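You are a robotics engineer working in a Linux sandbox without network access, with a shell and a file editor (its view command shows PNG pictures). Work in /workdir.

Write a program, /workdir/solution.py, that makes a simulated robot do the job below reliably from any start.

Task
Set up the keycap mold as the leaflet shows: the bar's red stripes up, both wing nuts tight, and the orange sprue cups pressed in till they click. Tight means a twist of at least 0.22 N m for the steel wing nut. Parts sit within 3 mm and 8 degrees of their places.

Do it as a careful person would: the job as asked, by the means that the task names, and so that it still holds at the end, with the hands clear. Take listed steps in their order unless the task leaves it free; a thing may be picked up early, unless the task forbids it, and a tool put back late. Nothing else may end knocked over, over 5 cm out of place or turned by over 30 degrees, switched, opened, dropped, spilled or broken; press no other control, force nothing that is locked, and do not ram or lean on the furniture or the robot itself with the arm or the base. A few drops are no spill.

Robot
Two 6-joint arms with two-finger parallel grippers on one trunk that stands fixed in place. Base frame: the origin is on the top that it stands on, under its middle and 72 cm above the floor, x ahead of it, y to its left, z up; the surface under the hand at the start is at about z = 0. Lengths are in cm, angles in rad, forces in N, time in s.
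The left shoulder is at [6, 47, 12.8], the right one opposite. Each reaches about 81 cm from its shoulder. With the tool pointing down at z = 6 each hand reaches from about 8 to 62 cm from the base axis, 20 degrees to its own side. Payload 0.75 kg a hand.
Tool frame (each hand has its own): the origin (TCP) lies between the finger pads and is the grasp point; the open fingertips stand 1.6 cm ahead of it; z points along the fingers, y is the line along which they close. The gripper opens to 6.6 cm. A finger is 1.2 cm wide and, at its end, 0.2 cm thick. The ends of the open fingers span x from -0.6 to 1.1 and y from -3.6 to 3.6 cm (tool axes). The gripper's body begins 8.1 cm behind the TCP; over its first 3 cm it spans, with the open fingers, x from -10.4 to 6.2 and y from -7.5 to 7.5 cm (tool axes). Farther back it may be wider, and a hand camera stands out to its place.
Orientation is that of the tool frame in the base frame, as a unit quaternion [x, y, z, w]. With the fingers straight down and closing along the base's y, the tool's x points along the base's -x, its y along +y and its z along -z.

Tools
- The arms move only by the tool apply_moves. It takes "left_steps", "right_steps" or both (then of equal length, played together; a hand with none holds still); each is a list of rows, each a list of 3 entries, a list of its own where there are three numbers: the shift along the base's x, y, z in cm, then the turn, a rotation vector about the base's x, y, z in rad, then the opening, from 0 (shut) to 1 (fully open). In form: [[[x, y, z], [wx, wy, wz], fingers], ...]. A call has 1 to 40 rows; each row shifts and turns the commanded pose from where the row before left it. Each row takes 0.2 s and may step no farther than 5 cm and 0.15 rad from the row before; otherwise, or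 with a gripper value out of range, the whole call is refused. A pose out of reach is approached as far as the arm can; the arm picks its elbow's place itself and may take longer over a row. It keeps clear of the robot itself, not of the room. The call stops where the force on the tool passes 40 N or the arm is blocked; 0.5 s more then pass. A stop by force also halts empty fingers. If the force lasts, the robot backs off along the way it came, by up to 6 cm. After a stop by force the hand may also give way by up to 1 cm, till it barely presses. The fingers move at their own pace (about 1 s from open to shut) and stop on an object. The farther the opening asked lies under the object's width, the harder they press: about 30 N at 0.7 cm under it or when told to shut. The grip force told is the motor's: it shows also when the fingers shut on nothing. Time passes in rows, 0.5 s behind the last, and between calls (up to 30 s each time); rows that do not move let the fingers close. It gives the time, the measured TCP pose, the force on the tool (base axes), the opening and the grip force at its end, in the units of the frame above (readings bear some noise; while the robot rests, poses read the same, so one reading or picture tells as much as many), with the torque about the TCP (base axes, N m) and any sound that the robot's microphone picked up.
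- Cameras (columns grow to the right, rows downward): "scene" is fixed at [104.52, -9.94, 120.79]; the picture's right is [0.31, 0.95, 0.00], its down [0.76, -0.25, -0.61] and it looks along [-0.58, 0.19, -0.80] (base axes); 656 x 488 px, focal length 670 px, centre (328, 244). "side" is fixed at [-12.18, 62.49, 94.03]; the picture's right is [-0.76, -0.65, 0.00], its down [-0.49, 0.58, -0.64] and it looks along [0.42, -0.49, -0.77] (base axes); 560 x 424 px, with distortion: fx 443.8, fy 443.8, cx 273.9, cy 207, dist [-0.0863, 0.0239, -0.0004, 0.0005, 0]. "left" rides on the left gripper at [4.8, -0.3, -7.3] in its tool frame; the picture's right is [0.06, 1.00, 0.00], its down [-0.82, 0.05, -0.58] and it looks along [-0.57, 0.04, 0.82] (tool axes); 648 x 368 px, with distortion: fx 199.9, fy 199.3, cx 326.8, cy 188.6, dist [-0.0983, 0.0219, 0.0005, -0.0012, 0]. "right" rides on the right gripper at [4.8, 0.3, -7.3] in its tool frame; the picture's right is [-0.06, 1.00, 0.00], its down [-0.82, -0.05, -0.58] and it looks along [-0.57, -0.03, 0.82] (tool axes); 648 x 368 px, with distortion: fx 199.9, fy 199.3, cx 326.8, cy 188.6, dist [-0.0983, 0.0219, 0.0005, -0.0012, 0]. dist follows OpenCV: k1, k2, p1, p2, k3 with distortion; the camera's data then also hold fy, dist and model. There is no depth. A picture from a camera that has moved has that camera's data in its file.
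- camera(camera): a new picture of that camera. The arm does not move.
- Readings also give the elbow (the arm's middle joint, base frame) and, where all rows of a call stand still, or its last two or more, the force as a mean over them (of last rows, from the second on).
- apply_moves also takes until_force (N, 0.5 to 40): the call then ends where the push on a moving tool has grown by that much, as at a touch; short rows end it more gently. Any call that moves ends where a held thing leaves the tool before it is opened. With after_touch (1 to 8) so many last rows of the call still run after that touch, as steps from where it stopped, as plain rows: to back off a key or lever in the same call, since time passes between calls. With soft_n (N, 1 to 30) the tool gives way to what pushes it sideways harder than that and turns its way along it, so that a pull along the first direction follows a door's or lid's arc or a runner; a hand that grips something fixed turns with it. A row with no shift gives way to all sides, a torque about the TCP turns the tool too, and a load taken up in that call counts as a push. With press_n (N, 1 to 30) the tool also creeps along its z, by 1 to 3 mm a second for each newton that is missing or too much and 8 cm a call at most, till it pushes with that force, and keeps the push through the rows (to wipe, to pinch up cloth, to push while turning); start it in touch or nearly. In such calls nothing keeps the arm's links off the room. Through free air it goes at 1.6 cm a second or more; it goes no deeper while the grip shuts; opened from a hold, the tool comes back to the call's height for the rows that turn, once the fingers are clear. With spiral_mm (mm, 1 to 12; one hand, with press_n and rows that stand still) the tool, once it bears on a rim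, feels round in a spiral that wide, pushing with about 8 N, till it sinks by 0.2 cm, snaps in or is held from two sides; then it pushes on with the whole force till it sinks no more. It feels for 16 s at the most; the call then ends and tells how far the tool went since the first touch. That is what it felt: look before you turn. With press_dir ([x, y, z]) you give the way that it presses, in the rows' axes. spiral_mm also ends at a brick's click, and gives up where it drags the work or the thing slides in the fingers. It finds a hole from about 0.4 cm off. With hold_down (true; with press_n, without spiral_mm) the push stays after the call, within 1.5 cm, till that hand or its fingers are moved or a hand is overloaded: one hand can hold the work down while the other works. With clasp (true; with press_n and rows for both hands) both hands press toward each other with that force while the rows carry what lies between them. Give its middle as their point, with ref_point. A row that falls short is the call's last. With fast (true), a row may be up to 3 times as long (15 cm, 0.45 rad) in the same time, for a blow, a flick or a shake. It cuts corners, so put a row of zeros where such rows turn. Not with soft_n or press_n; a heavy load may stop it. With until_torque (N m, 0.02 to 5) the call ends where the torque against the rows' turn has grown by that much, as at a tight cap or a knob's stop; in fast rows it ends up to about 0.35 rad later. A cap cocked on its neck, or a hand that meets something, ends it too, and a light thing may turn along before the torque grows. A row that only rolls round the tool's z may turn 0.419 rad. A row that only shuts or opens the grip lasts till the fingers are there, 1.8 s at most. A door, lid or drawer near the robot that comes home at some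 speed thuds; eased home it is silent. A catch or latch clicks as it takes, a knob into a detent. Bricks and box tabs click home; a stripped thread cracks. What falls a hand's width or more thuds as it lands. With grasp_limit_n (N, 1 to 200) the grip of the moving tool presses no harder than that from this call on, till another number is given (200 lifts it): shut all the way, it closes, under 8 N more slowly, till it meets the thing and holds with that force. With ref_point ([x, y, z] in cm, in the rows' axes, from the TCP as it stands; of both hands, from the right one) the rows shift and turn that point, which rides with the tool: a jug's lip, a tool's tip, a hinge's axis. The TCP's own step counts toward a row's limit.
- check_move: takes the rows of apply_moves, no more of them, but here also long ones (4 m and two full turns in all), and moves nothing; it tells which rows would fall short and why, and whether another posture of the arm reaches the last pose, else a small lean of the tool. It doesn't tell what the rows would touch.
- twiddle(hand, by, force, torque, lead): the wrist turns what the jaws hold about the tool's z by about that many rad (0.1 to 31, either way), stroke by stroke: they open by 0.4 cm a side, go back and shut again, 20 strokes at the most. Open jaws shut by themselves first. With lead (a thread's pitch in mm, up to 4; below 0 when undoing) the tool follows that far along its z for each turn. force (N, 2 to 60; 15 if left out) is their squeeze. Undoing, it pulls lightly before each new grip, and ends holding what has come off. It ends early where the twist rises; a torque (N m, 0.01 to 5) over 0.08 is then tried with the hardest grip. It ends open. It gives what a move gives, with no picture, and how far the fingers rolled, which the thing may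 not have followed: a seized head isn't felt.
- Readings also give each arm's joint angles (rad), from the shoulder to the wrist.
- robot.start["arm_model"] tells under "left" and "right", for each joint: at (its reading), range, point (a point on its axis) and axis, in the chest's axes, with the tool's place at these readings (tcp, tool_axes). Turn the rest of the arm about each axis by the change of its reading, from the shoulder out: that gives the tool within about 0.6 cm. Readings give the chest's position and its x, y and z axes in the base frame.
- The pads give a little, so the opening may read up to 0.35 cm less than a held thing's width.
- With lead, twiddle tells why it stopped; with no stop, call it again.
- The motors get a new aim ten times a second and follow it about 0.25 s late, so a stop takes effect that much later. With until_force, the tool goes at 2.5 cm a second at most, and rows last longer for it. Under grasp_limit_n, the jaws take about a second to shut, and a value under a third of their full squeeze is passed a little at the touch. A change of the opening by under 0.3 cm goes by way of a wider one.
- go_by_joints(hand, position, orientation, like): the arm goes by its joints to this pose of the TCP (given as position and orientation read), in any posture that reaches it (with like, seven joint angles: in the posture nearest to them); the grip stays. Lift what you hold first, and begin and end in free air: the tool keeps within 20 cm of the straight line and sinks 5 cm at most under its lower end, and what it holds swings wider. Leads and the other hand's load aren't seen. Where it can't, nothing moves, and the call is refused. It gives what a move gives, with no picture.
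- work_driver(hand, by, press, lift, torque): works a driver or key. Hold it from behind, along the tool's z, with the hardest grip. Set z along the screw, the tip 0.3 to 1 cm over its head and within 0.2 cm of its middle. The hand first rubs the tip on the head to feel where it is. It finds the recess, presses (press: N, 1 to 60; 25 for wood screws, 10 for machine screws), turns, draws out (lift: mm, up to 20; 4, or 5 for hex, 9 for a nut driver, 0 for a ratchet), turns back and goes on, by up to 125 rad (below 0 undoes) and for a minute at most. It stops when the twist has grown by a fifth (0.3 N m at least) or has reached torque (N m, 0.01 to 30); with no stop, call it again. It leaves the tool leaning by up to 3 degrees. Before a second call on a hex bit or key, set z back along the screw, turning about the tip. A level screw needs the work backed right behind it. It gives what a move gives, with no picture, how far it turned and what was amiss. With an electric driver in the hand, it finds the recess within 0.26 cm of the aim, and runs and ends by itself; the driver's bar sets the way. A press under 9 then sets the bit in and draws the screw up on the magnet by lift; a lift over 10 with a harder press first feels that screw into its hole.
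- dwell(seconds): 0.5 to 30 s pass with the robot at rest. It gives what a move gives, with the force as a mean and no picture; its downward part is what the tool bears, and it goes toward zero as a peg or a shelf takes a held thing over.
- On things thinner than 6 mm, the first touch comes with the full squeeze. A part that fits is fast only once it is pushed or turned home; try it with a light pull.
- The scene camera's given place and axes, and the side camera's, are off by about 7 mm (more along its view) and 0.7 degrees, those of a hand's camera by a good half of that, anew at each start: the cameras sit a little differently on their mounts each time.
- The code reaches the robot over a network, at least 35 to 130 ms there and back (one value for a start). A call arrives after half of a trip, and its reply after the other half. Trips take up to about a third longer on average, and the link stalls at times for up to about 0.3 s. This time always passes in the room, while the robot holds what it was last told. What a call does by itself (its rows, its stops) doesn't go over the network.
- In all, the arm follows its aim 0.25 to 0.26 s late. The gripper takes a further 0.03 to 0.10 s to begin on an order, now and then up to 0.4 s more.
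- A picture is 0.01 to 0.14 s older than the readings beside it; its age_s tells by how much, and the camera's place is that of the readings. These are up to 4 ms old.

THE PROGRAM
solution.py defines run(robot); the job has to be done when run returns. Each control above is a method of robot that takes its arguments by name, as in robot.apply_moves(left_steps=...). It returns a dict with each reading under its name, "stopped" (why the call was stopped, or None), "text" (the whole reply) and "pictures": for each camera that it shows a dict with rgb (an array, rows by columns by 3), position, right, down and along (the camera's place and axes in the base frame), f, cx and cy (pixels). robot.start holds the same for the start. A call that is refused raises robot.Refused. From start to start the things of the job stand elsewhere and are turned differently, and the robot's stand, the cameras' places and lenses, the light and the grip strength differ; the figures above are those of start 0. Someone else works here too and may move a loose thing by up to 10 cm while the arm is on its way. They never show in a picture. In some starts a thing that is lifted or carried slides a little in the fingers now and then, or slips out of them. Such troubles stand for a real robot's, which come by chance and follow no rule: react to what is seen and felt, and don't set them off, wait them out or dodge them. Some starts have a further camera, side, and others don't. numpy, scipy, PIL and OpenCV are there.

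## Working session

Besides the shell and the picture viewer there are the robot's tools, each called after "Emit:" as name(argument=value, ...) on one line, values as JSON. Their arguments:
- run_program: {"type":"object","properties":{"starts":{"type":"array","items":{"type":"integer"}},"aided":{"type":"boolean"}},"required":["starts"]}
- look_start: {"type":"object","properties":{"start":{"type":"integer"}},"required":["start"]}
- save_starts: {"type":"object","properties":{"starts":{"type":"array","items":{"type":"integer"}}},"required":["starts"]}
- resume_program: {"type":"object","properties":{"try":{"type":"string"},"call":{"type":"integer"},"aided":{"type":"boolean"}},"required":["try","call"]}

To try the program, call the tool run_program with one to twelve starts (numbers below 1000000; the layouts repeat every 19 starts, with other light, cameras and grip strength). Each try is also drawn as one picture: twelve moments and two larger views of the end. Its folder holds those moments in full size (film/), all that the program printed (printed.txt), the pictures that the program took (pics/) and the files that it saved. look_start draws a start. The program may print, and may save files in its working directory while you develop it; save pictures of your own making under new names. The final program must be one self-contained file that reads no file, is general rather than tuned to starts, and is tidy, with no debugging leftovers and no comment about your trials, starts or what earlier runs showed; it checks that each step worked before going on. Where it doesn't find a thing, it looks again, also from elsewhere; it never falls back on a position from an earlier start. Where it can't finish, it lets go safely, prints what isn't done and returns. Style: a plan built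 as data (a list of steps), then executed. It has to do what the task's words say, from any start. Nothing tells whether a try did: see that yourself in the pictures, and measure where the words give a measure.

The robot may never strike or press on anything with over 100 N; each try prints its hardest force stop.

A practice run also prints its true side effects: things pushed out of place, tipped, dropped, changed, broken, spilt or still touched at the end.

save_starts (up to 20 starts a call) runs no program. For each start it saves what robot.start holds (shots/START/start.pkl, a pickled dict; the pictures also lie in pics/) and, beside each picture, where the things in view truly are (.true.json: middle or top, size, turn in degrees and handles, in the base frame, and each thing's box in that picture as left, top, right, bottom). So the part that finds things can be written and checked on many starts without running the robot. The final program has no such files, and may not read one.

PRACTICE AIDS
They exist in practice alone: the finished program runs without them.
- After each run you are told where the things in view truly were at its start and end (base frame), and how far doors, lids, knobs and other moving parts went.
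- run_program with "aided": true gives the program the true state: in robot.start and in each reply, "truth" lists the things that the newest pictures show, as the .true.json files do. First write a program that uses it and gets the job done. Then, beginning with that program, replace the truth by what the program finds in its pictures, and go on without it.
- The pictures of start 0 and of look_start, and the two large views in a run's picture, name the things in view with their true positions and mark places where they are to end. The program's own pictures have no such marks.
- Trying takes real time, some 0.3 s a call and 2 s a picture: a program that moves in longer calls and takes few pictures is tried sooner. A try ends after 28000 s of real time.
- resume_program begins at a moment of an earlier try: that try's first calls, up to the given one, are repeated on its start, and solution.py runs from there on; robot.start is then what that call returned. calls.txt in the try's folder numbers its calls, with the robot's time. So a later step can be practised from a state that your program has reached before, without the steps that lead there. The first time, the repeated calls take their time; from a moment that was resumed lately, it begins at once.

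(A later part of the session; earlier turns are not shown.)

```bash
cd /workdir && ls && cat mk.sh && wc -l src/*.py && cat src/f_arm.py
```

```text
__pycache__
ba.pkl
ba.py
bf.py
cmdan.py
dev.py
ed.py
exp.py
exp2.py
fol.py
fr.pkl
kin.py
mem.py
mk.sh
mv.py
n1.py
n10.py
n2.py
n3.py
n4.py
n5.py
n5b.py
n6.py
n7.py
n8.py
n9.py
nz.py
old
pics
pv.py
rep.py
runs
shots
solution.py
src
start0
t1.py
t2.py
t3.py
t4.py
t5.py
t6.py
t7.py
t8.py
t9.py
tb.py
tf.sh
tq.py
tq2.py
tq3.py
tr.py
trk.py
tro.sh
tz.py
v
vis.py
vw.py
if [ "$1" = final ]; then
  cat src/[a-g]_*.py | grep -v '^ *_p(' > solution.py
else
  cat src/[a-g]_*.py dev.py $@ > solution.py
fi
python3 -m py_compile solution.py
   77 src/a_geometry.py
  193 src/b_kit.py
  164 src/c_vision.py
  232 src/d_world.py
  135 src/e_find.py
  159 src/f_arm.py
  434 src/g_job.py
 1394 total
# ---------------------------------------------------------------- moving an arm

DOWN = frame(turn=(0, np.pi, 0))
FULL_GAP = 6.6


def reported_pose(reply, name):
    return frame(reply[name + "_position"], Rotation.from_quat(reply[name + "_orientation"]).as_rotvec())


def tip_of(tool):
    return transform(tool, (0, 0, Fingers.TIP))


class Arm(Chain):
    """Drives an arm. Its joints sag, and stay put till their aims lead them by a dead band; the aims allow for both."""
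    FINE = [1, 3, 4, 5]  # shoulder and wrist: small moves leave waist and elbow held by their friction
    LEAST_STEP = np.array([0.0015, 0.003, 0.002, 0.001, 0.001, 0.003])

    def __init__(self, robot, world, name):
        super().__init__(world, name, robot.start)
        self.robot, self.heard = robot, []
        self.wrist_way = np.sign(self.axes[5] @ self.tool[:3, 2])
        self.note(robot.start)
        mount = inv(self.pose) @ Picture(robot.start["pictures"][name]).given_pose
        self.camera = Body(world, name + " camera")
        self.camera.put(self, mount, (0.3, 0.3, 0.45, 0.005, 0.005, 0.005))
        world.members += [self, self.camera]
        self.forget_aim()
        self.gap, self.side = self.shape.gap, np.sign(self.points[1, 1])

    def slack(self, joints):
        """Each joint's sag and dead band in a posture."""
        pose, twists = self.forward(joints)
        lever = (adjoint(frame(-transform(pose, (0, 0, -12)))) @ twists)[2]
        return (1e-3 * np.array([0, 0.61 * lever[1] - 0.3 * lever[2], 0.3 * lever[2], 0, 0, 0]),
                1e-3 * np.array([4.5, 1.3 + 0.24 * abs(lever[1]), 5.7, 2.5, 2.3, 5.5]))

    def posture(self, goal):
        """Elbow-up joints for a pose and how much room they leave, which is below zero out of reach."""
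        way, start = goal[:2, 3] - self.points[1, :2], self.tool[:2, 3] - self.points[1, :2]
        seed = self.zero.copy()
        seed[0] += wrap(np.arctan2(way[1], way[0]) - np.arctan2(start[1], start[0])) * self.axes[0, 2]
        pose, twists = self.forward(seed)
        seed[5] += wrap(yaw_of(goal) - yaw_of(pose)) * twists[5, 5]
        joints = wrap(self.inverse(goal, seed))
        if norm(self.forward(joints)[0] - goal) > 0.02:
            return joints, -1.0
        return joints, min(joints[2] - 0.7, *(joints - self.limits[:, 0] - 0.1), *(self.limits[:, 1] - joints - 0.1))

    def path(self, goals, stride):
        """Joints along straight lines through some poses, slowing toward the end."""
        result, joints = [], self.joints
        for goal in goals:
            begin, end = self.forward(joints)[0], self.posture(goal)[0]
            length = max(norm(goal[:3, 3] - begin[:3, 3]), 20 * abs(end - joints).max(),
                         28 * norm(turn_of(goal @ inv(begin))), 1e-6)
            left = [0.0]
            while left[-1] < length:
                left.append(left[-1] + (min(stride, 0.25 + left[-1]) if goal is goals[-1] else stride))
            for share in 1 - np.array(left[-2::-1]) / left[-1]:
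                between = joints + share * (end - joints)
                pose = self.forward(between)[0]
                pose[:3, 3] = begin[:3, 3] + share * (goal[:3, 3] - begin[:3, 3])
                result.append(self.inverse(pose, between))
            joints = end
        return result

    def move(self, *goals, stride=3.5, gap=None, touching=False):
        self.follow(self.path(goals, stride), gap, touching)

    def nudge(self, goal, gap=None, touching=False, stride=0.3):
        """A short, slow and exact move of the fingertips."""
        begin = self.joints
        end = self.inverse(goal, begin, self.FINE, tilt_weight=0.0)
        count = max(2, int(np.ceil(abs((end - begin) * (50, 50, 30, 20, 20, 5)).max() / stride)))
        self.follow(np.linspace(begin, end, count + 1)[1:], gap, touching)

    def stir(self, goal, radius):
        """Presses toward a goal while the fingertips spiral out and in again."""
        shares = np.linspace(0, 1, 32)
        offsets = radius * np.sin(np.pi * shares) * np.exp(8j * np.pi * shares)
        self.follow([self.inverse(frame((offset.real, offset.imag, 0)) @ goal, self.joints, self.FINE, tilt_weight=0.0)
                     for offset in offsets], touching=True)

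    def set_gap(self, gap):
        """Eases off any push, then opens or shuts the fingers; gives the gap that they reach."""
        rows = self.rows_to(self.read + self.slack(self.read)[0])
        self.gap = float(np.clip(gap, 0, FULL_GAP))
        self.send(rows + [[[0, 0, 0], [0, 0, 0], self.gap / FULL_GAP]])
        return self.shape.gap

    def roll(self, by, step=0.41, **options):
        """Turns the last joint alone, about the tool's z; gives how far it went."""
        before, count = self.wrist, int(abs(by) / step) + 1
        turn = self.forward(self.aim)[1][3:, 5] * self.wrist_way * by / count
        self.aim[5] += self.wrist_way * by
        self.send([[[0, 0, 0], turn.tolist(), self.gap / FULL_GAP]] * count, **options)
        return self.wrist - before

    @property
    def wrist(self):
        return self.wrist_way * self.read[5]

    @property
    def push(self):
        return self.reply[self.name + "_contact_force"][2]

    @property
    def twist(self):
        return self.reply[self.name + "_moment"][2]

    def follow(self, path, gap=None, touching=False, **options):
        """Goes through true joint angles; unless touching, learns from the result where the robot's aims are."""
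        self.gap = self.gap if gap is None else float(np.clip(gap, 0, FULL_GAP))
        rows, resting, way = [], self.read, np.zeros(6)
        for joints in np.array(path) - self.error:
            moving = abs(joints - resting) > np.where((joints - resting) * way > 0, 0, self.LEAST_STEP)
            way = np.where(moving, np.sign(joints - resting), way)
            resting = np.where(moving, joints, resting)
            sag, band = self.slack(resting)
            rows += self.rows_to(resting + sag + way * band)
        for first in range(0, len(rows), 40):
            self.send(rows[first:first + 40], **options)
        if not touching:
            miss = self.read - resting
            self.aim += miss * np.where(self.sure & (abs(miss) < 0.012), 0.3, 0.8)
            self.sure |= way != 0

    def rows_to(self, aim):
        begin, end = self.forward(self.aim)[0], self.forward(aim)[0]
        shift, turn = end[:3, 3] - begin[:3, 3], turn_of(end @ inv(begin))
        count = int(max(norm(shift) / 4.9, norm(turn) / 0.148)) + 1
        self.aim = aim
        return [[(shift / count).tolist(), (turn / count).tolist(), self.gap / FULL_GAP]] * count

    def send(self, rows, **options):
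        try:
            self.note(self.robot.apply_moves(**{self.name + "_steps": rows}, **options))
        except self.robot.Refused as refusal:
            self.forget_aim()
            raise Trouble(f"the {self.name} arm refused a move: {refusal}") from refusal
        if self.reply["stopped"]:
            self.forget_aim()
            if not options:
                raise Trouble(self.reply["stopped"])

    def forget_aim(self):
        self.aim, self.sure = self.read + self.slack(self.read)[0], np.zeros(6, bool)

    def note(self, reply):
        self.reply, self.shape.gap = reply, reply[self.name + "_grip_width"]
        self.heard += re.findall(r"\w+", str(reply.get("heard") or ""))
        self.take_reading(reported_pose(reply, self.name), np.array(reply[self.name + "_joint angles"])[self.JOINTS])

    def look(self):
        return View(self.robot.camera(camera=self.name)["pictures"][self.name], self.camera)
```

```bash
cd /workdir && sed -n 1,420p src/g_job.py
```

```text
# ---------------------------------------------------------------- the job

LOOKOUTS = [(25, 12, 21), (34, 26, 17), (21, 27, 17), (36, 8, 18), (20, 5, 18), (40, 36, 20), (26, 40, 20)]
IN_FINGERS = (0.25, 0.02, 0.35, 0.01, 0.08, 0.01)
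ON_STUD = (0.02, 0.02, 0.03, 0.003, 0.003, 0.15)
AT_REST = (0.25, 0.25, 0.02, 0.004, 0.004, 0.08)
LET_GO = (0.1, 0.1, 0.15, 0.03, 0.03, 0.03)
OPEN_BY = 1.4
FAR_EDGE = 47.0
WING_GAP = 2.2  # the fingers clear a nut's hub but not its wings
WING_LEAD, WING_TOUCH = 1.15, 0.85  # how far the wings are ahead of the fingers as these close in, and as they push
WRIST_END, FREE_TURNS = 1.9, 5
TIGHT = 0.22  # N m
ATTEMPTS = 5


class Job:
    def __init__(self, robot):
        self.robot, self.world = robot, World()
        self.arms = [Arm(robot, self.world, name) for name in ("left", "right")]
        add = self.world.add_thing
        self.base, self.bar = add("clamp base", None), add("clamp bar", Bar())
        self.blocks = [add(f"{colour} block", Block(colour)) for colour in LENGTHS]
        self.cores = [add(f"core for the {colour} block", Core(colour)) for colour in LENGTHS]
        self.cups = [add(f"sprue cup {i + 1}", Cup()) for i in range(3)]
        self.nuts = [add(f"wing nut {i + 1}", Nut()) for i in range(2)]

    # ---- looking

    def look(self, arm):
        """Takes a picture with a hand's camera and notes which of the known things nearby it shows."""
        view = arm.look()
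        view.seen = {}
        for thing in self.world.things:
            near = 45 if thing in (self.base, self.bar) else 26
            if thing.known and norm(thing.pose[:3, 3] - arm.camera.pose[:3, 3]) < near:
                shift = IN_FINGERS if thing.parent is arm else None if thing.parent else AT_REST
                view.seen[thing] = self.world.observe(view, thing, shift=shift)
        return view

    def lookouts(self, arm):
        return [frame((x, y * arm.side, z)) @ DOWN for x, y, z in LOOKOUTS]

    def calibrate(self, arm):
        """Finds the camera's place from the fingers, and the arm's errors from the base."""
        fingers = False
        for lookout in self.lookouts(arm):
            self.travel(arm, lookout, FULL_GAP)
            view = arm.look()
            fingers = self.world.observe(view, arm, 0.75) or fingers
            still_there = self.base.known and self.world.observe(view, self.base, 0.7, AT_REST)
            if (still_there or find_base(view, self.base)) and fingers:
                return
        raise Trouble(f"the {arm.name} hand's camera does not find the clamp base")

    def survey(self):
        """Looks from one place after another till every part is found."""
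        for index, arm in itertools.product(range(len(LOOKOUTS)), self.arms):
            if all(part.known for part in self.world.things):
                return
            self.travel(arm, self.lookouts(arm)[index], FULL_GAP)
            view = self.look(arm)
            for part in self.world.things:
                if not part.known:
                    find_part(view, part)
        missing = [part.name for part in self.world.things if not part.known]
        if missing:
            raise Trouble("not found: " + ", ".join(missing))

    # ---- moving about

    def load_of(self, arm):
        return next((thing for thing in self.world.things if thing.known and thing.parent is arm), None)

    def glide(self, arm, goal, gap=None):
        """Goes to a pose over whatever lies between."""
        begin, load = arm.pose, self.load_of(arm)
        track = np.linspace(tip_of(begin), tip_of(goal), 40)
        hang = max(0, tip_of(begin)[2] - load.pose[2, 3]) if load else 0
        radius = 13.5 if load is self.bar else 4.5
        height = next(z for z in np.arange(3.25, 20, 0.25) if clearance(self.world, track, load, z).min() > radius) + 1.2 + hang
        over = [raised(pose, height - tip_of(pose)[2]) for pose in (begin, goal) if tip_of(pose)[2] < height - 0.3]
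        arm.move(*over, goal, gap=gap)

    def park(self, arm):
        self.glide(arm, frame((24, 35 * arm.side, 16)) @ DOWN)

    def travel(self, arm, goal, gap=None):
        """Goes to a pose after the other arm has made way."""
        other = self.arms[arm is self.arms[0]]
        track = np.linspace(arm.pose[:2, 3], goal[:2, 3], 20)
        if norm(track - other.pose[:2, 3], axis=1).min() < 23 or other.side * other.pose[1, 3] < 11:
            self.park(other)
        self.glide(arm, goal, gap)

    def home_in(self, arm, goal_now, tolerance, leeway=0.015, must_see=(), tries=5):
        """Looks and corrects till the fingertips are at a goal that is worked out anew from each picture."""
        for attempt in range(tries + 1):
            view = self.look(arm)
            for thing in must_see:
                if not view.seen.get(thing):
                    raise Trouble(f"the {thing.name} is not where it was")
            goal = goal_now()
            miss, turn = tip_of(goal) - tip_of(arm.pose), turn_of(goal @ inv(arm.pose))
            _p('miss', miss.round(2), np.degrees(turn).round(1))
            if attempt == tries or (norm(miss * (1, 1, 0.25)) < tolerance and abs(turn[2]) < leeway and norm(turn[:2]) < 0.03):
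                return
            if norm(miss[:2]) > 0.35 or norm(turn[:2]) > 0.025:
                arm.move(goal, stride=0.5)
            else:
                arm.nudge(goal)

    # ---- picking and placing

    def grips(self, part):
        """Tool poses, in a part's frame, that hold it from above; the later ones lean more."""
        shape = part.shape
        for lean in (0,) if isinstance(shape, (Nut, Bar)) else (0, 0.14, -0.14, 0.28, -0.28):
            yield (frame((0, 0, shape.height - shape.grip_depth), (0, lean, 0)) @ DOWN
                   @ frame((0 if isinstance(shape, Nut) else -Fingers.MIDDLE, 0, -Fingers.TIP)))

    def holds(self, arm, part, grip, pose, step, lift):
        """The turns of a part about its z at which an arm can hold it in a pose, each with its cost and the hand's roll."""
        for angle in np.arange(0, 6.2, step):
            turn = frame(turn=(0, 0, angle))
            tool = pose @ turn @ grip
            joints, room = arm.posture(raised(tool, lift))
            free = self.world.distance(transform(tool, Fingers.hull(part.shape.width + OPEN_BY)), part)
            if room > 0 and free > 0:
                overhang = transform(tool, [(-10.4, y, -10) for y in (-7.5, 7.5)])[:, 0].max() - FAR_EDGE
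                cost = 4 * max(0, 0.35 - room) + 4 * max(0, 0.7 - free) + 0.2 * max(0, overhang) + 0.15 * abs(joints[5])
                yield cost, turn, joints[5] * arm.wrist_way

    def choose(self, part, origin, target, step):
        """The best arm, grip and turns of the part at both ends for bringing it from one pose to another."""
        options = []
        for arm, grip in itertools.product(self.arms, self.grips(part)):
            ends = list(self.holds(arm, part, grip, target, step, part.shape.entry + 2))
            for first, last in itertools.product(ends and self.holds(arm, part, grip, origin, part.shape.period, 5), ends):
                cost = first[0] + last[0] + 4 * tilt_of(grip @ DOWN) + 0.15 * abs(first[2] - last[2])
                if not isinstance(part.shape, (Nut, Cup)):
                    cost += 0.5 * abs(yaw_of(target @ last[1] @ inv(origin @ first[1])))
                options.append((cost, arm, grip, first[1], last[1]))
        return min(options, key=lambda option: option[0], default=None)

    def reach_for(self, arm, part, grip):
        """Brings the open fingers around a part."""
        shape = part.shape
        self.travel(arm, raised(part.pose @ grip, shape.grip_depth + 1.7), shape.width + OPEN_BY)
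        if not part.parent:
            part.loosen((0.1, 0.1, 0, 0, 0, 0.03))
        if not self.look(arm).seen.get(part):
            if not part.parent:
                part.local = None
            raise Trouble(f"the {part.name} is not where it was")
        arm.move(part.pose @ grip, stride=1.0)
        self.home_in(arm, lambda: part.pose @ grip, 0.13, must_see=[part])

    def grasps(self, arm, part):
        return abs(arm.shape.gap - part.shape.width + 0.12) < 0.3

    def shut_on(self, arm, part):
        arm.set_gap(part.shape.width - 1.2)
        if not self.grasps(arm, part):
            raise Trouble(f"the {part.name} is not in the fingers")

    def pick(self, arm, part, grip):
        _p('pick', part.name, arm.name, np.degrees(tilt_of(grip @ DOWN)).round(), grip=grip)
        self.reach_for(arm, part, grip)
        self.shut_on(arm, part)
        held = inv(arm.pose) @ part.pose
        held[1, 3] = 0
        part.origin = part.pose
        part.put(arm, held, (0.06, 0.05, 0.06, 0.02, 0.03, 0.02))
        arm.heard.clear()

    def offset(self, part, seat):
        """A part's twist away from its seat on the base."""
        return log_twist(inv(self.base.pose @ seat) @ part.pose)

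    def rise(self, part, seat):
        """How far a part, or the bar's higher end, is above its seat."""
        offset = self.offset(part, seat)
        return offset[2] + abs(offset[4]) * STUD_SPAN * (part is self.bar)

    def over(self, part, seat, height):
        """The tool's pose that has the held part at a height above its seat."""
        return raised(self.base.pose @ seat, height) @ inv(part.local)

    def clicked(self, arm):
        return bool({"snap", "click"} & set(arm.heard))

    def work_down(self, arm, part, seat, aim, level):
        """Lowers a part onto its seat and stirs it there till it has sunk below a level."""
        lower = arm.move if self.offset(part, seat)[2] - aim > 1.5 else arm.nudge
        lower(self.over(part, seat, aim), stride=0.3, touching=True)
        for radius in (0.25, 0.35, None):
            part.loosen((0.05, 0.01, 0.05, 0.005, 0.03, 0.005))
            seen = self.look(arm).seen.get(part)
            _p('down', self.offset(part, seat).round(3), arm.reply[arm.name + '_contact_force'])
            if (seen and self.rise(part, seat) < level) or (part in self.cups and self.clicked(arm)):
                return True
            if radius:
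                arm.stir(self.over(part, seat, self.offset(part, seat)[2] - 0.4), radius)
        return False

    def insert(self, arm, part, seat):
        """Carries a held part to its seat and works it in."""
        entry = part.shape.entry
        self.travel(arm, self.over(part, seat, entry + 1.4))
        part.loosen((0.05, 0.02, 0.05, 0.01, 0.03, 0.01))
        signs = [seen for thing, seen in self.look(arm).seen.items() if self.base in (thing, thing.parent)]
        if False in signs and True not in signs:
            raise Trouble("the mold is not where it was")
        _p('held', part=part)
        for attempt in range(3):
            arm.move(self.over(part, seat, entry + 0.4), stride=0.5)
            self.home_in(arm, lambda: self.over(part, seat, entry + 0.4), 0.08, must_see=[part])
            if all(self.work_down(arm, part, seat, *stage) for stage in part.shape.stages):
                return
        raise Trouble(f"the {part.name} does not go in")

    def press_home(self, arm, cup, seat):
        for depth in np.arange(0.2, 3, 0.3):
            if self.clicked(arm) or arm.push > 25:
                break
            arm.nudge(self.over(cup, seat, -depth), touching=True)
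            _p('press', round(depth, 1), arm.reply[arm.name + '_contact_force'], self.offset(cup, seat))
        if not self.clicked(arm):
            raise Trouble(f"the {cup.name} does not click")

    def let_go(self, arm, width):
        arm.set_gap(width + OPEN_BY)
        arm.move(raised(arm.pose, 3), stride=1.0)

    def release(self, arm, part, seat):
        """Lets go of a part and checks that it stays in its seat."""
        part.put(self.base, seat, LET_GO)
        self.let_go(arm, part.shape.width)
        seen, offset = self.look(arm).seen.get(part), self.offset(part, seat)
        _p('left', offset.round(3), self.rise(part, seat).round(2))
        if not seen:
            part.local = None
        if not seen or norm(offset[:2]) > 0.3 or offset[2] > 0.25 or norm(offset[3:5]) > 0.1:
            raise Trouble(f"the {part.name} does not sit right")

    def set_down(self, arm, part, pose):
        self.travel(arm, raised(pose, 1.2) @ inv(part.local))
        self.look(arm)
        arm.move(raised(pose, -0.1) @ inv(part.local), stride=0.4, touching=True)
        part.put(None, frame(np.append(part.pose[:2, 3] - pose[:2, 3], 0)) @ pose, AT_REST)
        self.let_go(arm, part.shape.width)
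        self.look(arm)

    def relays(self, part, seat, top):
        """Ways of bringing a part to a bare spot of the board from which an arm can bring it to its seat."""
        for x, y in itertools.product((0, -4, 4), (8.5, -8.5)):
            spot = self.base.pose @ frame((x, y, 0))
            if top.bare(spot[:2, 3], 2.5) > 0.97 and clearance(self.world, [spot[:2, 3]], part)[0] > 3:
                there = self.choose(part, part.pose, spot, np.pi / 2)
                on = there and self.choose(part, spot @ there[4], self.base.pose @ seat, part.shape.symmetry)
                if on:
                    yield (there[0] + on[0], *there[1:4], spot @ there[4])

    def pass_on(self, part, seat):
        """Sets a part down within reach of the arm that can seat it."""
        arm = min(self.arms, key=lambda arm: norm(arm.points[1] - part.pose[:3, 3]))
        for lookout in sorted(self.lookouts(arm), key=lambda pose: norm((pose - self.base.pose)[:2, 3]))[:3]:
            self.travel(arm, lookout, FULL_GAP)
            options = list(self.relays(part, seat, TopView(self.look(arm), BOARD_TOP)))
            if options:
                _, arm, grip, turn, spot = min(options, key=lambda option: option[0])
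                _p('spot', len(options), spot[:2, 3])
                part.put(None, part.pose @ turn, AT_REST)
                self.pick(arm, part, grip)
                return self.set_down(arm, part, spot)
        raise Trouble(f"no arm can bring the {part.name} to its place")

    def mount(self, part):
        self.survey()
        seat = part.seat
        for _ in range(3):
            choice = self.choose(part, part.pose, self.base.pose @ seat, part.shape.symmetry)
            if choice:
                break
            self.pass_on(part, seat)
        else:
            raise Trouble(f"no arm can bring the {part.name} to its place")
        _, arm, grip, a, b = choice
        seat = seat @ b
        part.put(None, part.pose @ a, AT_REST)
        self.pick(arm, part, grip)
        self.insert(arm, part, seat)
        if part in self.cups:
            self.press_home(arm, part, seat)
        self.release(arm, part, seat)
        if part in self.nuts:
            part.put(self.base, level(seat[:2, 3], seat[2, 3], yaw_of(part.local)), ON_STUD)
            part.turned, part.idle_twists = 0.0, []

    # ---- turning the nuts

    def take_hold(self, nut):
        """Puts the open fingers around a nut on its stud, behind its wings, with the wrist wound back."""
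        grip = frame(turn=(0, 0, WING_LEAD)) @ next(self.grips(nut))
        options = [(cost - 0.15 * abs(roll) + abs(roll + 1.6), arm, turn) for arm in self.arms
                   for cost, turn, roll in self.holds(arm, nut, grip, nut.pose, np.pi, 3)]
        if not options:
            raise Trouble(f"no arm can turn the {nut.name}")
        _, arm, turn = min(options, key=lambda option: option[0])
        nut.put(self.base, nut.local @ turn, ON_STUD)
        self.reach_for(arm, nut, grip)
        arm.set_gap(WING_GAP)
        return arm, grip

    def turn(self, arm, nut, by, **options):
        """Rolls the hand clockwise; the sides of the fingers push the nut's wings ahead of them."""
        play = wrap(yaw_of(inv(nut.pose) @ arm.pose) - np.pi / 2, np.pi) + np.pi / 2 - WING_TOUCH
        by = max(0, arm.roll(by, **options) - max(0, play))
        nut.put(self.base, nut.local @ frame((0, 0, -PITCH * by / (2 * np.pi)), (0, 0, -by)), ON_STUD)
        nut.turned += by

    def wind_back(self, arm, nut, grip):
        arm.set_gap(Nut.width + OPEN_BY)
        by = np.pi * (arm.wrist > WRIST_END - 1)
        nut.put(self.base, nut.local @ frame(turn=(0, 0, by)), ON_STUD)
        arm.roll(WING_TOUCH - WING_LEAD - by)
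        self.home_in(arm, lambda: nut.pose @ grip, 0.2, 0.12, must_see=[nut])
        arm.set_gap(WING_GAP)

    def feel_tight(self, arm, nut):
        """Turns a nut on in small steps; true once the twist, less the wrist's friction, is well above the one asked."""
        twists = [0.0, 0.0]
        for _ in range(30):
            self.turn(arm, nut, 0.025, until_torque=4 * TIGHT)
            twists.append(arm.twist - np.median(nut.idle_twists))
            _p('fine', round(arm.wrist, 2), arm.twist, arm.shape.gap, arm.reply[arm.name + '_grip_force'], _truth('nut'))
            if np.mean(twists[-3:]) > 1.5 * TIGHT or twists[-1] > 2.3 * TIGHT:
                return True
        return False

    def screw(self, nut, tighten):
        """Runs a nut down the free part of its stud and then, if asked, slowly on till it is tight."""
        arm, grip = self.take_hold(nut)
        for _ in range(30):
            free = FREE_TURNS * 2 * np.pi - nut.turned
            if free > 0.5:
                self.turn(arm, nut, min(free + 0.3, WRIST_END - arm.wrist), until_torque=TIGHT)
                nut.idle_twists.append(arm.twist)
            elif tighten:
                self.turn(arm, nut, WRIST_END - arm.wrist, step=0.125, until_torque=1.3 * TIGHT)
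            else:
                break
            _p('stroke', round(nut.turned / 2 / np.pi, 2), round(arm.wrist, 2), arm.twist, arm.shape.gap, bool(arm.reply['stopped']), nut.local[2, 3].round(2), _truth('nut'))
            if arm.reply["stopped"] and self.feel_tight(arm, nut):
                break
            if arm.wrist > WRIST_END - 0.5 or arm.twist > TIGHT:
                self.wind_back(arm, nut, grip)
        else:
            raise Trouble(f"the {nut.name} does not get tight")
        self.let_go(arm, Nut.width)
        nut.loosen((0, 0, 0.15, 0, 0, 0))
        if not self.look(arm).seen.get(nut) or nut.local[2, 3] > BAR_TOP + (0.25 if tighten else 0.4):
            raise Trouble(f"the {nut.name} has not come down")
        _p('height', nut.local[2, 3].round(2))

    # ---- the plan

    def get_bearings(self):
        for arm in self.arms:
            self.calibrate(arm)
        self.survey()

    def mounts(self, parts, xs, z):
        """Steps that bring parts to their seats along the base, the longest way first."""
        for part, x in zip(parts, xs):
            part.seat = frame((x, 0, z))
        parts = sorted(parts, key=lambda part: -norm((self.base.pose @ part.seat - part.pose)[:3, 3]))
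        return [(f"put in the {part.name}", self.mount, part) for part in parts]

    def plan(self):
        """The leaflet's steps. Both nuts are down before either is tightened, so that the bar stays level."""
        stations = [self.base.shape.stations[colour] for colour in LENGTHS]
        first, second = self.nuts
        return [*self.mounts(self.blocks, stations, PLATE),
                *self.mounts(self.cores, stations, BLOCK_TOP - Core.entry),
                *self.mounts([self.bar], [0], CORE_TOP),
                *self.mounts(self.nuts, (-STUD_SPAN, STUD_SPAN), STUD_TOP - Nut.entry),
                (f"run down the {second.name}", self.screw, second, False),
                (f"tighten the {first.name}", self.screw, first, True),
                (f"tighten the {second.name}", self.screw, second, True),
                *self.mounts(self.cups, STATIONS, BAR_TOP - Cup.entry)]

    def free_hands(self):
        """A part that is still held goes back to where it was picked up; one that has got away must be sought."""
        for arm in self.arms:
            part = self.load_of(arm)
            if part and self.grasps(arm, part):
                self.set_down(arm, part, part.origin)
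            elif arm.gap < Cup.width + OPEN_BY or part:
                if part:
                    part.local = None
                    _p('LOST', part.name, 'from', part.origin[:3, 3], 'hand', arm.pose[:3, 3], 'call', _D['n'])
                self.let_go(arm, Nut.width)

    def stand_back(self):
        self.free_hands()
        for arm in self.arms:
            self.park(arm)

    def execute(self, step):
        """Does a step. After a mishap it frees the hands, looks for the base again and starts the step over."""
        words, action, *arguments = step
        for attempt in range(ATTEMPTS):
            try:
                if attempt:
                    self.free_hands()
                    self.calibrate(min(self.arms, key=lambda arm: arm.side * arm.pose[1, 3]))
                action(*arguments)
                return True
```

```bash
cd /workdir && sed -n 420,440p src/g_job.py; cat src/b_kit.py; cat dev.py; cat exp.py exp2.py
```

```text
                return True
            except (Trouble, np.linalg.LinAlgError) as trouble:
                print(f"Trying to {words}: {trouble}")
        return False

    def work_through(self, steps):
        """Executes steps in their order till one fails; gives those that are not done."""
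        return list(itertools.dropwhile(self.execute, steps))


def run(robot):
    job = Job(robot)
    undone = job.work_through([("find the parts and set up the mold", job.get_bearings)]) or job.work_through(job.plan())
    undone += job.work_through([("bring the hands clear", job.stand_back)])
    print("Not done: " + "; ".join(step[0] for step in undone) if undone else "The mold is set up.")
# ---------------------------------------------------------------- the kit
# A part's frame lies under its middle, z up; the fingers close along its y; it goes into its seat by entry.
# A stage of that way is a height above the seat to aim at, and one that the part must then be below.
# An edge is a row of point and tangent; seen by the eye, its colour lies to the tangent's left.

BOARD_TOP = 0.9
PLATE, RIM, STUD_TOP, STUD_SPAN = 1.2, 0.5, 6.8, 11.2
BLOCK_TOP, CORE_TOP, BAR_TOP = 3.4, 4.4, 5.2  # above the base's foot, as are PLATE and STUD_TOP
PITCH = 0.1
STATIONS = (-6.0, 0.0, 6.0)
LENGTHS = {"pink": 3.2, "yellow": 4.15, "teal": 5.1}
CHANNELS = {"light": (1 / 3, 1 / 3, 1 / 3), "red": (1, -1, 0), "pink": (1, -1, 0), "teal": (-1, 1, 0),
            "yellow": (0.5, 0.5, -1), "orange": (1, 0, -1)}


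def segment(a, b, count, trim=0.2):
    a, b = np.array(a, float), np.array(b, float)
    length = norm(b - a)
    trim = min(trim, length / 3)
    along = np.linspace(trim, length - trim, count)[:, None]
    return np.c_[a + along * (b - a) / length, np.tile((b - a) / length, (count, 1))]


def rectangle(middle, half_x, half_y, counts, trim=0.2):
    corners = np.array([(-1, -1, 0), (1, -1, 0), (1, 1, 0), (-1, 1, 0)]) * (half_x, half_y, 0) + middle
    return np.vstack([segment(corners[i], corners[(i + 1) % 4], counts[i % 2], trim) for i in range(4)])


def arc(middle, radius, count, start=0.0, span=2 * np.pi):
    a = start + (np.arange(count) + 0.5) * span / count
    return np.c_[radius * np.c_[np.cos(a), np.sin(a), 0 * a] + middle, -np.sin(a), np.cos(a), 0 * a]


def reverse(edges):
    return edges * (1, 1, 1, -1, -1, -1)


def box_silhouette(middle, half, eye):
    """The edges between the faces of a box that the eye sees and those that it doesn't."""
    half = np.array(half)
    faces = [(n, n @ (eye - middle) > abs(n) @ half) for n in np.vstack([np.eye(3), -np.eye(3)])]
    edges = []
    for (a, sees_a), (b, sees_b) in itertools.product(faces, faces):
        if sees_a and not sees_b and a @ b == 0:
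            centre, reach = middle + (a + b) * half, np.cross(a, b) * half
            edges.append(segment(centre - reach, centre + reach, 2 + int(5 * norm(reach)), 0.3))
    return np.vstack(edges or [np.zeros((0, 6))])


def cone_silhouette(low, high, eye):
    """The outline of a cut cone around the z axis; low and high are its ends' (radius, z)."""
    toward = np.arctan2(eye[1], eye[0])
    radius = low[0] + (high[0] - low[0]) * (eye[2] - low[1]) / (high[1] - low[1])
    seen = np.arccos(np.clip(radius / max(norm(eye[:2]), 1e-6), -1, 1))
    near, far = (toward - seen, 2 * seen), (toward + seen, 2 * (np.pi - seen))
    top, bottom = ((0, 0, high[1]), high[0]), ((0, 0, low[1]), low[0])
    edges = [arc(*top, 24, *far) if eye[2] > high[1] else reverse(arc(*top, 14, *near)),
             reverse(arc(*bottom, 20, *far)) if eye[2] < low[1] else arc(*bottom, 1 + int(10 * seen), *near)]
    if 1 < seen < 2:
        for side, ends in ((1, (low, high)), (-1, (high, low))):
            x, y = np.cos(toward + side * seen), np.sin(toward + side * seen)
            edges.append(segment(*[(r * x, r * y, z) for r, z in ends], 4))
    return np.vstack(edges)


class Shape:
    seen, found = 0.6, 0.8  # the share of its edges that must show where it is expected, and where it is sought
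    period = np.pi  # it looks the same when turned so far
    symmetry = np.pi  # it fits its seat when turned so far


class Base(Shape):
    """The clamp base. A coloured tag beside each of its pockets tells which block goes there."""
    TAGS = 2.8

    def __init__(self, colours):
        self.stations = dict(zip(colours, STATIONS))
        self.solids = [((0, 0, PLATE / 2), (13, 3.6, PLATE / 2))]
        self.solids += [((x, 0, STUD_TOP / 2), (0.35, 0.35, STUD_TOP / 2)) for x in (-STUD_SPAN, STUD_SPAN)]
        self.solids += [((x, 0, PLATE + RIM / 2), (LENGTHS[colour] / 2 + 0.38, 1.98, RIM / 2))
                        for colour, x in self.stations.items()]

    def outline(self, eye):
        for colour, x in self.stations.items():
            yield colour, rectangle((x, self.TAGS, PLATE), 1.2, 0.4, (8, 4))
            yield "light", rectangle((x, 0, PLATE + RIM), LENGTHS[colour] / 2 + 0.375, 1.975, (10, 8), 0.45)
            yield "light", reverse(rectangle((x, 0, PLATE + RIM), LENGTHS[colour] / 2 + 0.07, 1.67, (10, 8)))


class Block(Shape):
    height, width, grip_depth, entry = 2.2, 3.2, 1.3, RIM
    stages = [(-0.1, 0.2)]

    def __init__(self, colour):
        self.colour, self.length = colour, LENGTHS[colour]
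        self.solids = [((0, 0, 1.1), (self.length / 2, 1.6, 1.1))]
        if self.length == self.width:
            self.period = np.pi / 2

    def outline(self, eye):
        yield self.colour, box_silhouette(*self.solids[0], eye)


class Core(Shape):
    height, width, grip_depth, entry, colour, found = 1.6, 3.2, 0.8, 0.6, "white", 0.9
    stages = [(0.0, 0.3)]

    def __init__(self, station):
        self.length = LENGTHS[station]
        half = (self.height - self.entry) / 2
        self.solids = [((0, 0, self.entry + half), (self.length / 2, 1.6, half))]
        if self.length == self.width:
            self.period = np.pi / 2

    def outline(self, eye):
        yield "light", box_silhouette(*self.solids[0], eye)
        top = rectangle((0, 0, self.height), self.length / 2, 1.6, (8, 8))
        sight = eye - top[:, :3]
        yield "light", top[np.cross(sight, top[:, 3:])[:, 2] > 0.02 * (sight ** 2).sum(1)]  # above a side in full view
        yield "light", reverse(arc((0, 0, self.height), 0.2, 12))


class Bar(Shape):
    height, width, length, grip_depth, entry, colour = 0.8, 3.0, 25.2, 0.68, STUD_TOP - CORE_TOP, "red"
    stages = [(entry - 0.6, entry - 0.3), (-0.2, 0.13)]
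    solids = [((0, 0, 0.4), (12.6, 1.5, 0.4))]

    def outline(self, eye):
        yield "light", rectangle((0, 0, 0.8), 12.6, 1.5, (30, 6))
        for side in (-1, 1):
            yield "red", rectangle((0, side * 1.125, 0.8), 9.5, 0.175, (24, 2))
            yield "light", reverse(arc((side * STUD_SPAN, 0, 0.8), 0.35, 12))
        for x in STATIONS:
            yield "light", reverse(arc((x, 0, 0.8), 0.525, 20))


class Nut(Shape):
    height, width, length, grip_depth, entry, colour = 1.9, 3.6, 1.6, 1.35, 1.0, "steel"
    seen, found, symmetry = 0.45, 0.66, np.pi / 4
    stages = [(0.4, 0.7), (0.05, 0.4)]
    solids = [((0, 0, 0.5), (0.75, 0.75, 0.5))] + [((0, y, 1.2), (0.15, 0.5, 0.7)) for y in (-1.3, 1.3)]
    WING = [(0.6, 1.0), (1.24, 1.9), (1.8, 1.9), (1.8, 1.0), (0.8, 0.2)]

    def outline(self, eye):
        yield "light", reverse(arc((0, 0, self.entry), 0.31, 16))
        if norm(eye[:2]) > 2:
            yield "any", arc((0, 0, 0), 0.8, 16, np.arctan2(eye[1], eye[0]) - 1.2, 2.4)
        for side in (-1, 1):
            yield "any", arc((0, 0, self.entry), 0.8, 9, side * np.pi / 2 + 0.6, np.pi - 1.2)
            for x in (-0.15, 0.15):
                corners = [(x, side * y, z) for y, z in self.WING[:5 if x * eye[0] > 0.3 else 3]]
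                for a, b in zip(corners, corners[1:]):
                    yield "any", segment(a, b, 1 + int(4 * norm(np.subtract(a, b))), 0.15)


class Cup(Shape):
    height, width, length, grip_depth, entry, colour = 2.2, 2.3, 2.3, 1.05, 0.7, "orange"
    period = symmetry = np.pi / 4
    stages = [(0.1, 0.4)]
    solids = [((0, 0, 1.45), (1.1, 1.1, 0.75)), ((0, 0, 0.35), (0.5, 0.5, 0.35))]

    def outline(self, eye):
        yield "orange", cone_silhouette((1.05, self.entry), (1.15, self.height), eye)
        yield "light", reverse(arc((0, 0, self.height), 0.97, 20))


class Fingers(Shape):
    """The two fingers in the tool's frame."""
    TIP, MIDDLE = 1.6, 0.26
    solids = []
    gap = 6.6

    def corners(self, outer, inner):
        """The silhouette of the finger at +y, so far up its outer and its inner ridge."""
        y = self.gap / 2 + 0.01
        ridge, front, back = np.array([(0.76, y + 0.15, self.TIP), (0.76, y, self.TIP), (-0.23, y, self.TIP)])
        return np.array([ridge + outer * np.array((0.204, 0.43, -1)), ridge, front, back,
                         back + inner * np.array((-0.347, 0.093, -1))])

    @classmethod
    def hull(cls, gap):
        """Points on and in both fingers."""
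        return np.array([(x, side * (gap / 2 + y), cls.TIP - up) for up in np.arange(0, 5.5, 0.75) for side in (-1, 1)
                         for x in np.linspace(-0.23 - 0.35 * up, 0.76 + 0.2 * up, 5)
                         for y in np.linspace(0, 0.15 + 0.43 * up, 3)])

    def outline(self, eye):
        c = self.corners(3, 4)
        edges = reverse(np.vstack([segment(c[0], c[1], 14), segment(c[2], c[3], 8), segment(c[3], c[4], 14)]))
        yield "light", edges
        yield "light", edges * (1, -1, 1, -1, 1, -1)




# ======== development harness ========
import pickle as _pk, time as _tm, os as _os, traceback as _tb
np.set_printoptions(precision=3, suppress=True, linewidth=200)
_LOG = []; _FOL = []; _D = {'n': 0}
class _Robot:
    def __init__(s, r): s._r = r; s.start = r.start; s.Refused = r.Refused
    def __getattr__(s, n):
        def call(**k):
            r = getattr(s._r, n)(**k); _D['n'] += 1
            _LOG.append((n, k, {a: b for a, b in r.items() if a != 'pictures'}))
            if r.get('t'): _D['t'] = r['t']
            if r.get('truth'): _D['truth'] = r['truth']
            extra = {a: b for a, b in r.items() if b and not a.startswith(('left', 'right', 'chest', 'stopped ')) and a not in ('t', 'text', 'truth', 'pictures', 'taken')}
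            if extra: print('   >>', _D['n'], n, extra)
            return r
        return call
def _overlay(v, bodies, k=2):
    im = cv2.resize(np.clip(v.rgb, 0, 255).astype('uint8'), None, fx=k, fy=k, interpolation=cv2.INTER_CUBIC)
    for b in bodies:
        if not b.known: continue
        T = inv(v.camera.pose) @ b.pose
        col = (0, 255, 0) if getattr(v, 'seen', {}).get(b) else (255, 0, 255)
        for p in v.project(transform(T, v.edges(b, T)[1][:, :3])): cv2.circle(im, tuple((((p + .5) * k - .5) * 16).round().astype(int)), 12, col, -1, cv2.LINE_AA, 4)
    return im
_fit = World.fit
def _fit2(s, view, body):
    f = _fit(s, view, body); view.__dict__.setdefault('fits', {})[body.name] = f.count >= 16 and '%d%s' % (f.support * 100, ('' if f.surprise < 3.5 else '/%.0f' % f.surprise) + ('' if f.good(body.shape.seen) else '!'))
    return f
World.fit = _fit2
_look = Job.look
def _short(n): return n[6:] if 'clamp' in n else ''.join(w[:2] for w in n.split() if w not in ('for', 'the'))
def _look2(s, arm, *a, **k):
    v = _look(s, arm, *a, **k); _D['job'] = s
    cv2.imwrite('ov_%03d.jpg' % _D['n'], _overlay(v, s.world.things)[:600, :, ::-1], [1, 88])
    print('   [%d t%.0f] look' % (_D['n'], _D.get('t', 0)), arm.name[0], ' '.join('%s:%s' % (_short(n), f) for n, f in v.__dict__.get('fits', {}).items() if f))
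    return v
Job.look = _look2
_follow = Arm.follow
def _follow2(s, path, gap=None, touching=False, **k):
    b = s.read.copy(); want = np.array(path) - s.error; a0 = s.aim.copy()
    _follow(s, path, gap, touching, **k)
    _FOL.append(dict(h=s.name, n=_D['n'], before=b, want=want, got=s.read.copy(), aim0=a0, touching=touching))
Arm.follow = _follow2
import sys as _sys, types as _ty
_m = _sys.modules['sol'] = _ty.ModuleType('sol')
for _n, _c in list(globals().items()):
    if isinstance(_c, type) and _c.__module__ == Trouble.__module__ and _c is not Trouble and not _n.startswith('_'): _c.__module__ = 'sol'; setattr(_m, _n, _c)
class _P(_pk.Pickler):
    def persistent_id(s, o): return 'robot' if isinstance(o, _Robot) else None
def _load(path, robot):
    u = _pk.Unpickler(open(path, 'rb')); u.persistent_load = lambda k: robot
    return u.load()
def _truth(word):
    return [(t['centre'], t['yaw'], t['tilt']) for t in _D.get('truth', []) if word in t['name']]
def _p(*a, grip=None, part=None):
    if grip is not None: _D['grip'] = grip
    if part is not None: a += (log_twist(part.local @ _D['grip']).round(2),)
    print('  ', *a)
_execute = Job.execute
def _execute2(s, step):
    print('== STEP', step[0], 'call', _D['n'])
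    r = _execute(s, step)
    _P(open('job_%03d.pkl' % _D['n'], 'wb')).dump(s)
    return r
Job.execute = _execute2
_run = run
def run(robot):
    t = _tm.time(); _pk.dump(robot.start, open('start.pkl', 'wb'))
    try: _run(_Robot(robot))
    except Exception: print(_tb.format_exc())
    _pk.dump((_LOG, _FOL), open('dev.pkl', 'wb'))
    print(' ' * globals().get('_PAD', 3000) + 'real %.0f' % (_tm.time() - t))
_PAD=0
def _yaw(arm): return [(int(t[1]),t[0][2]) for t in _truth('nut') if t[0][1]*arm.side>0][0]
def _go(job, nut, upto, top=.5, fine=10, slow=5.6):
    arm, grip = job.take_hold(nut); print('\nNUT', arm.name, _yaw(arm), end=' ')
    while nut.turned < upto * 2 * np.pi - 0.05:
        free = min(slow, upto) * 2 * np.pi - nut.turned
        if free > 0.5: job.turn(arm, nut, min(free + 0.3, WRIST_END - arm.wrist), until_torque=TIGHT)
        else:
            job.turn(arm, nut, min(0.3, WRIST_END - arm.wrist), step=0.06, until_torque=.25 if top<.7 else 1.0)
            print('%d:%d%s'%(_yaw(arm)[0], 100*arm.twist, 'S'*bool(arm.reply['stopped'])), end=' ')
        if arm.reply['stopped'] or arm.twist > top - .1:
            for i in range(fine):
                job.turn(arm, nut, 0.025, until_torque=1); print('f%d:%d'%(_yaw(arm)[0], 100*arm.twist), end=' ')
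                if arm.twist > top: break
            break
        if arm.wrist > WRIST_END - 0.1: job.wind_back(arm, nut, grip); print('|', end=' ')
    job.let_go(arm, Nut.width)
    print('end %.2f'%(nut.turned/2/np.pi), _yaw(arm), _truth('clamp bar'), set(arm.heard), 'call', _D['n']); _P(open('job_%03d.pkl' % _D['n'], 'wb')).dump(job)
def _run(robot):
    global _p, print
    _p = lambda *a, **k: 0
    import builtins
    print = lambda *a, **k: a[0] != '   >>' and builtins.print(*a, **k)
    Job.look = _look
    job=_load('/workdir/runs/%s.pkl'%_N,robot)
    right, left = job.nuts
    for a in _ORDER(right, left): _go(job, *a)
_N='019_start36/job_149'
_ORDER=lambda r,l: [(r,5.85,.5,10,7),(l,7.5,1.15,6,5.9)]
```

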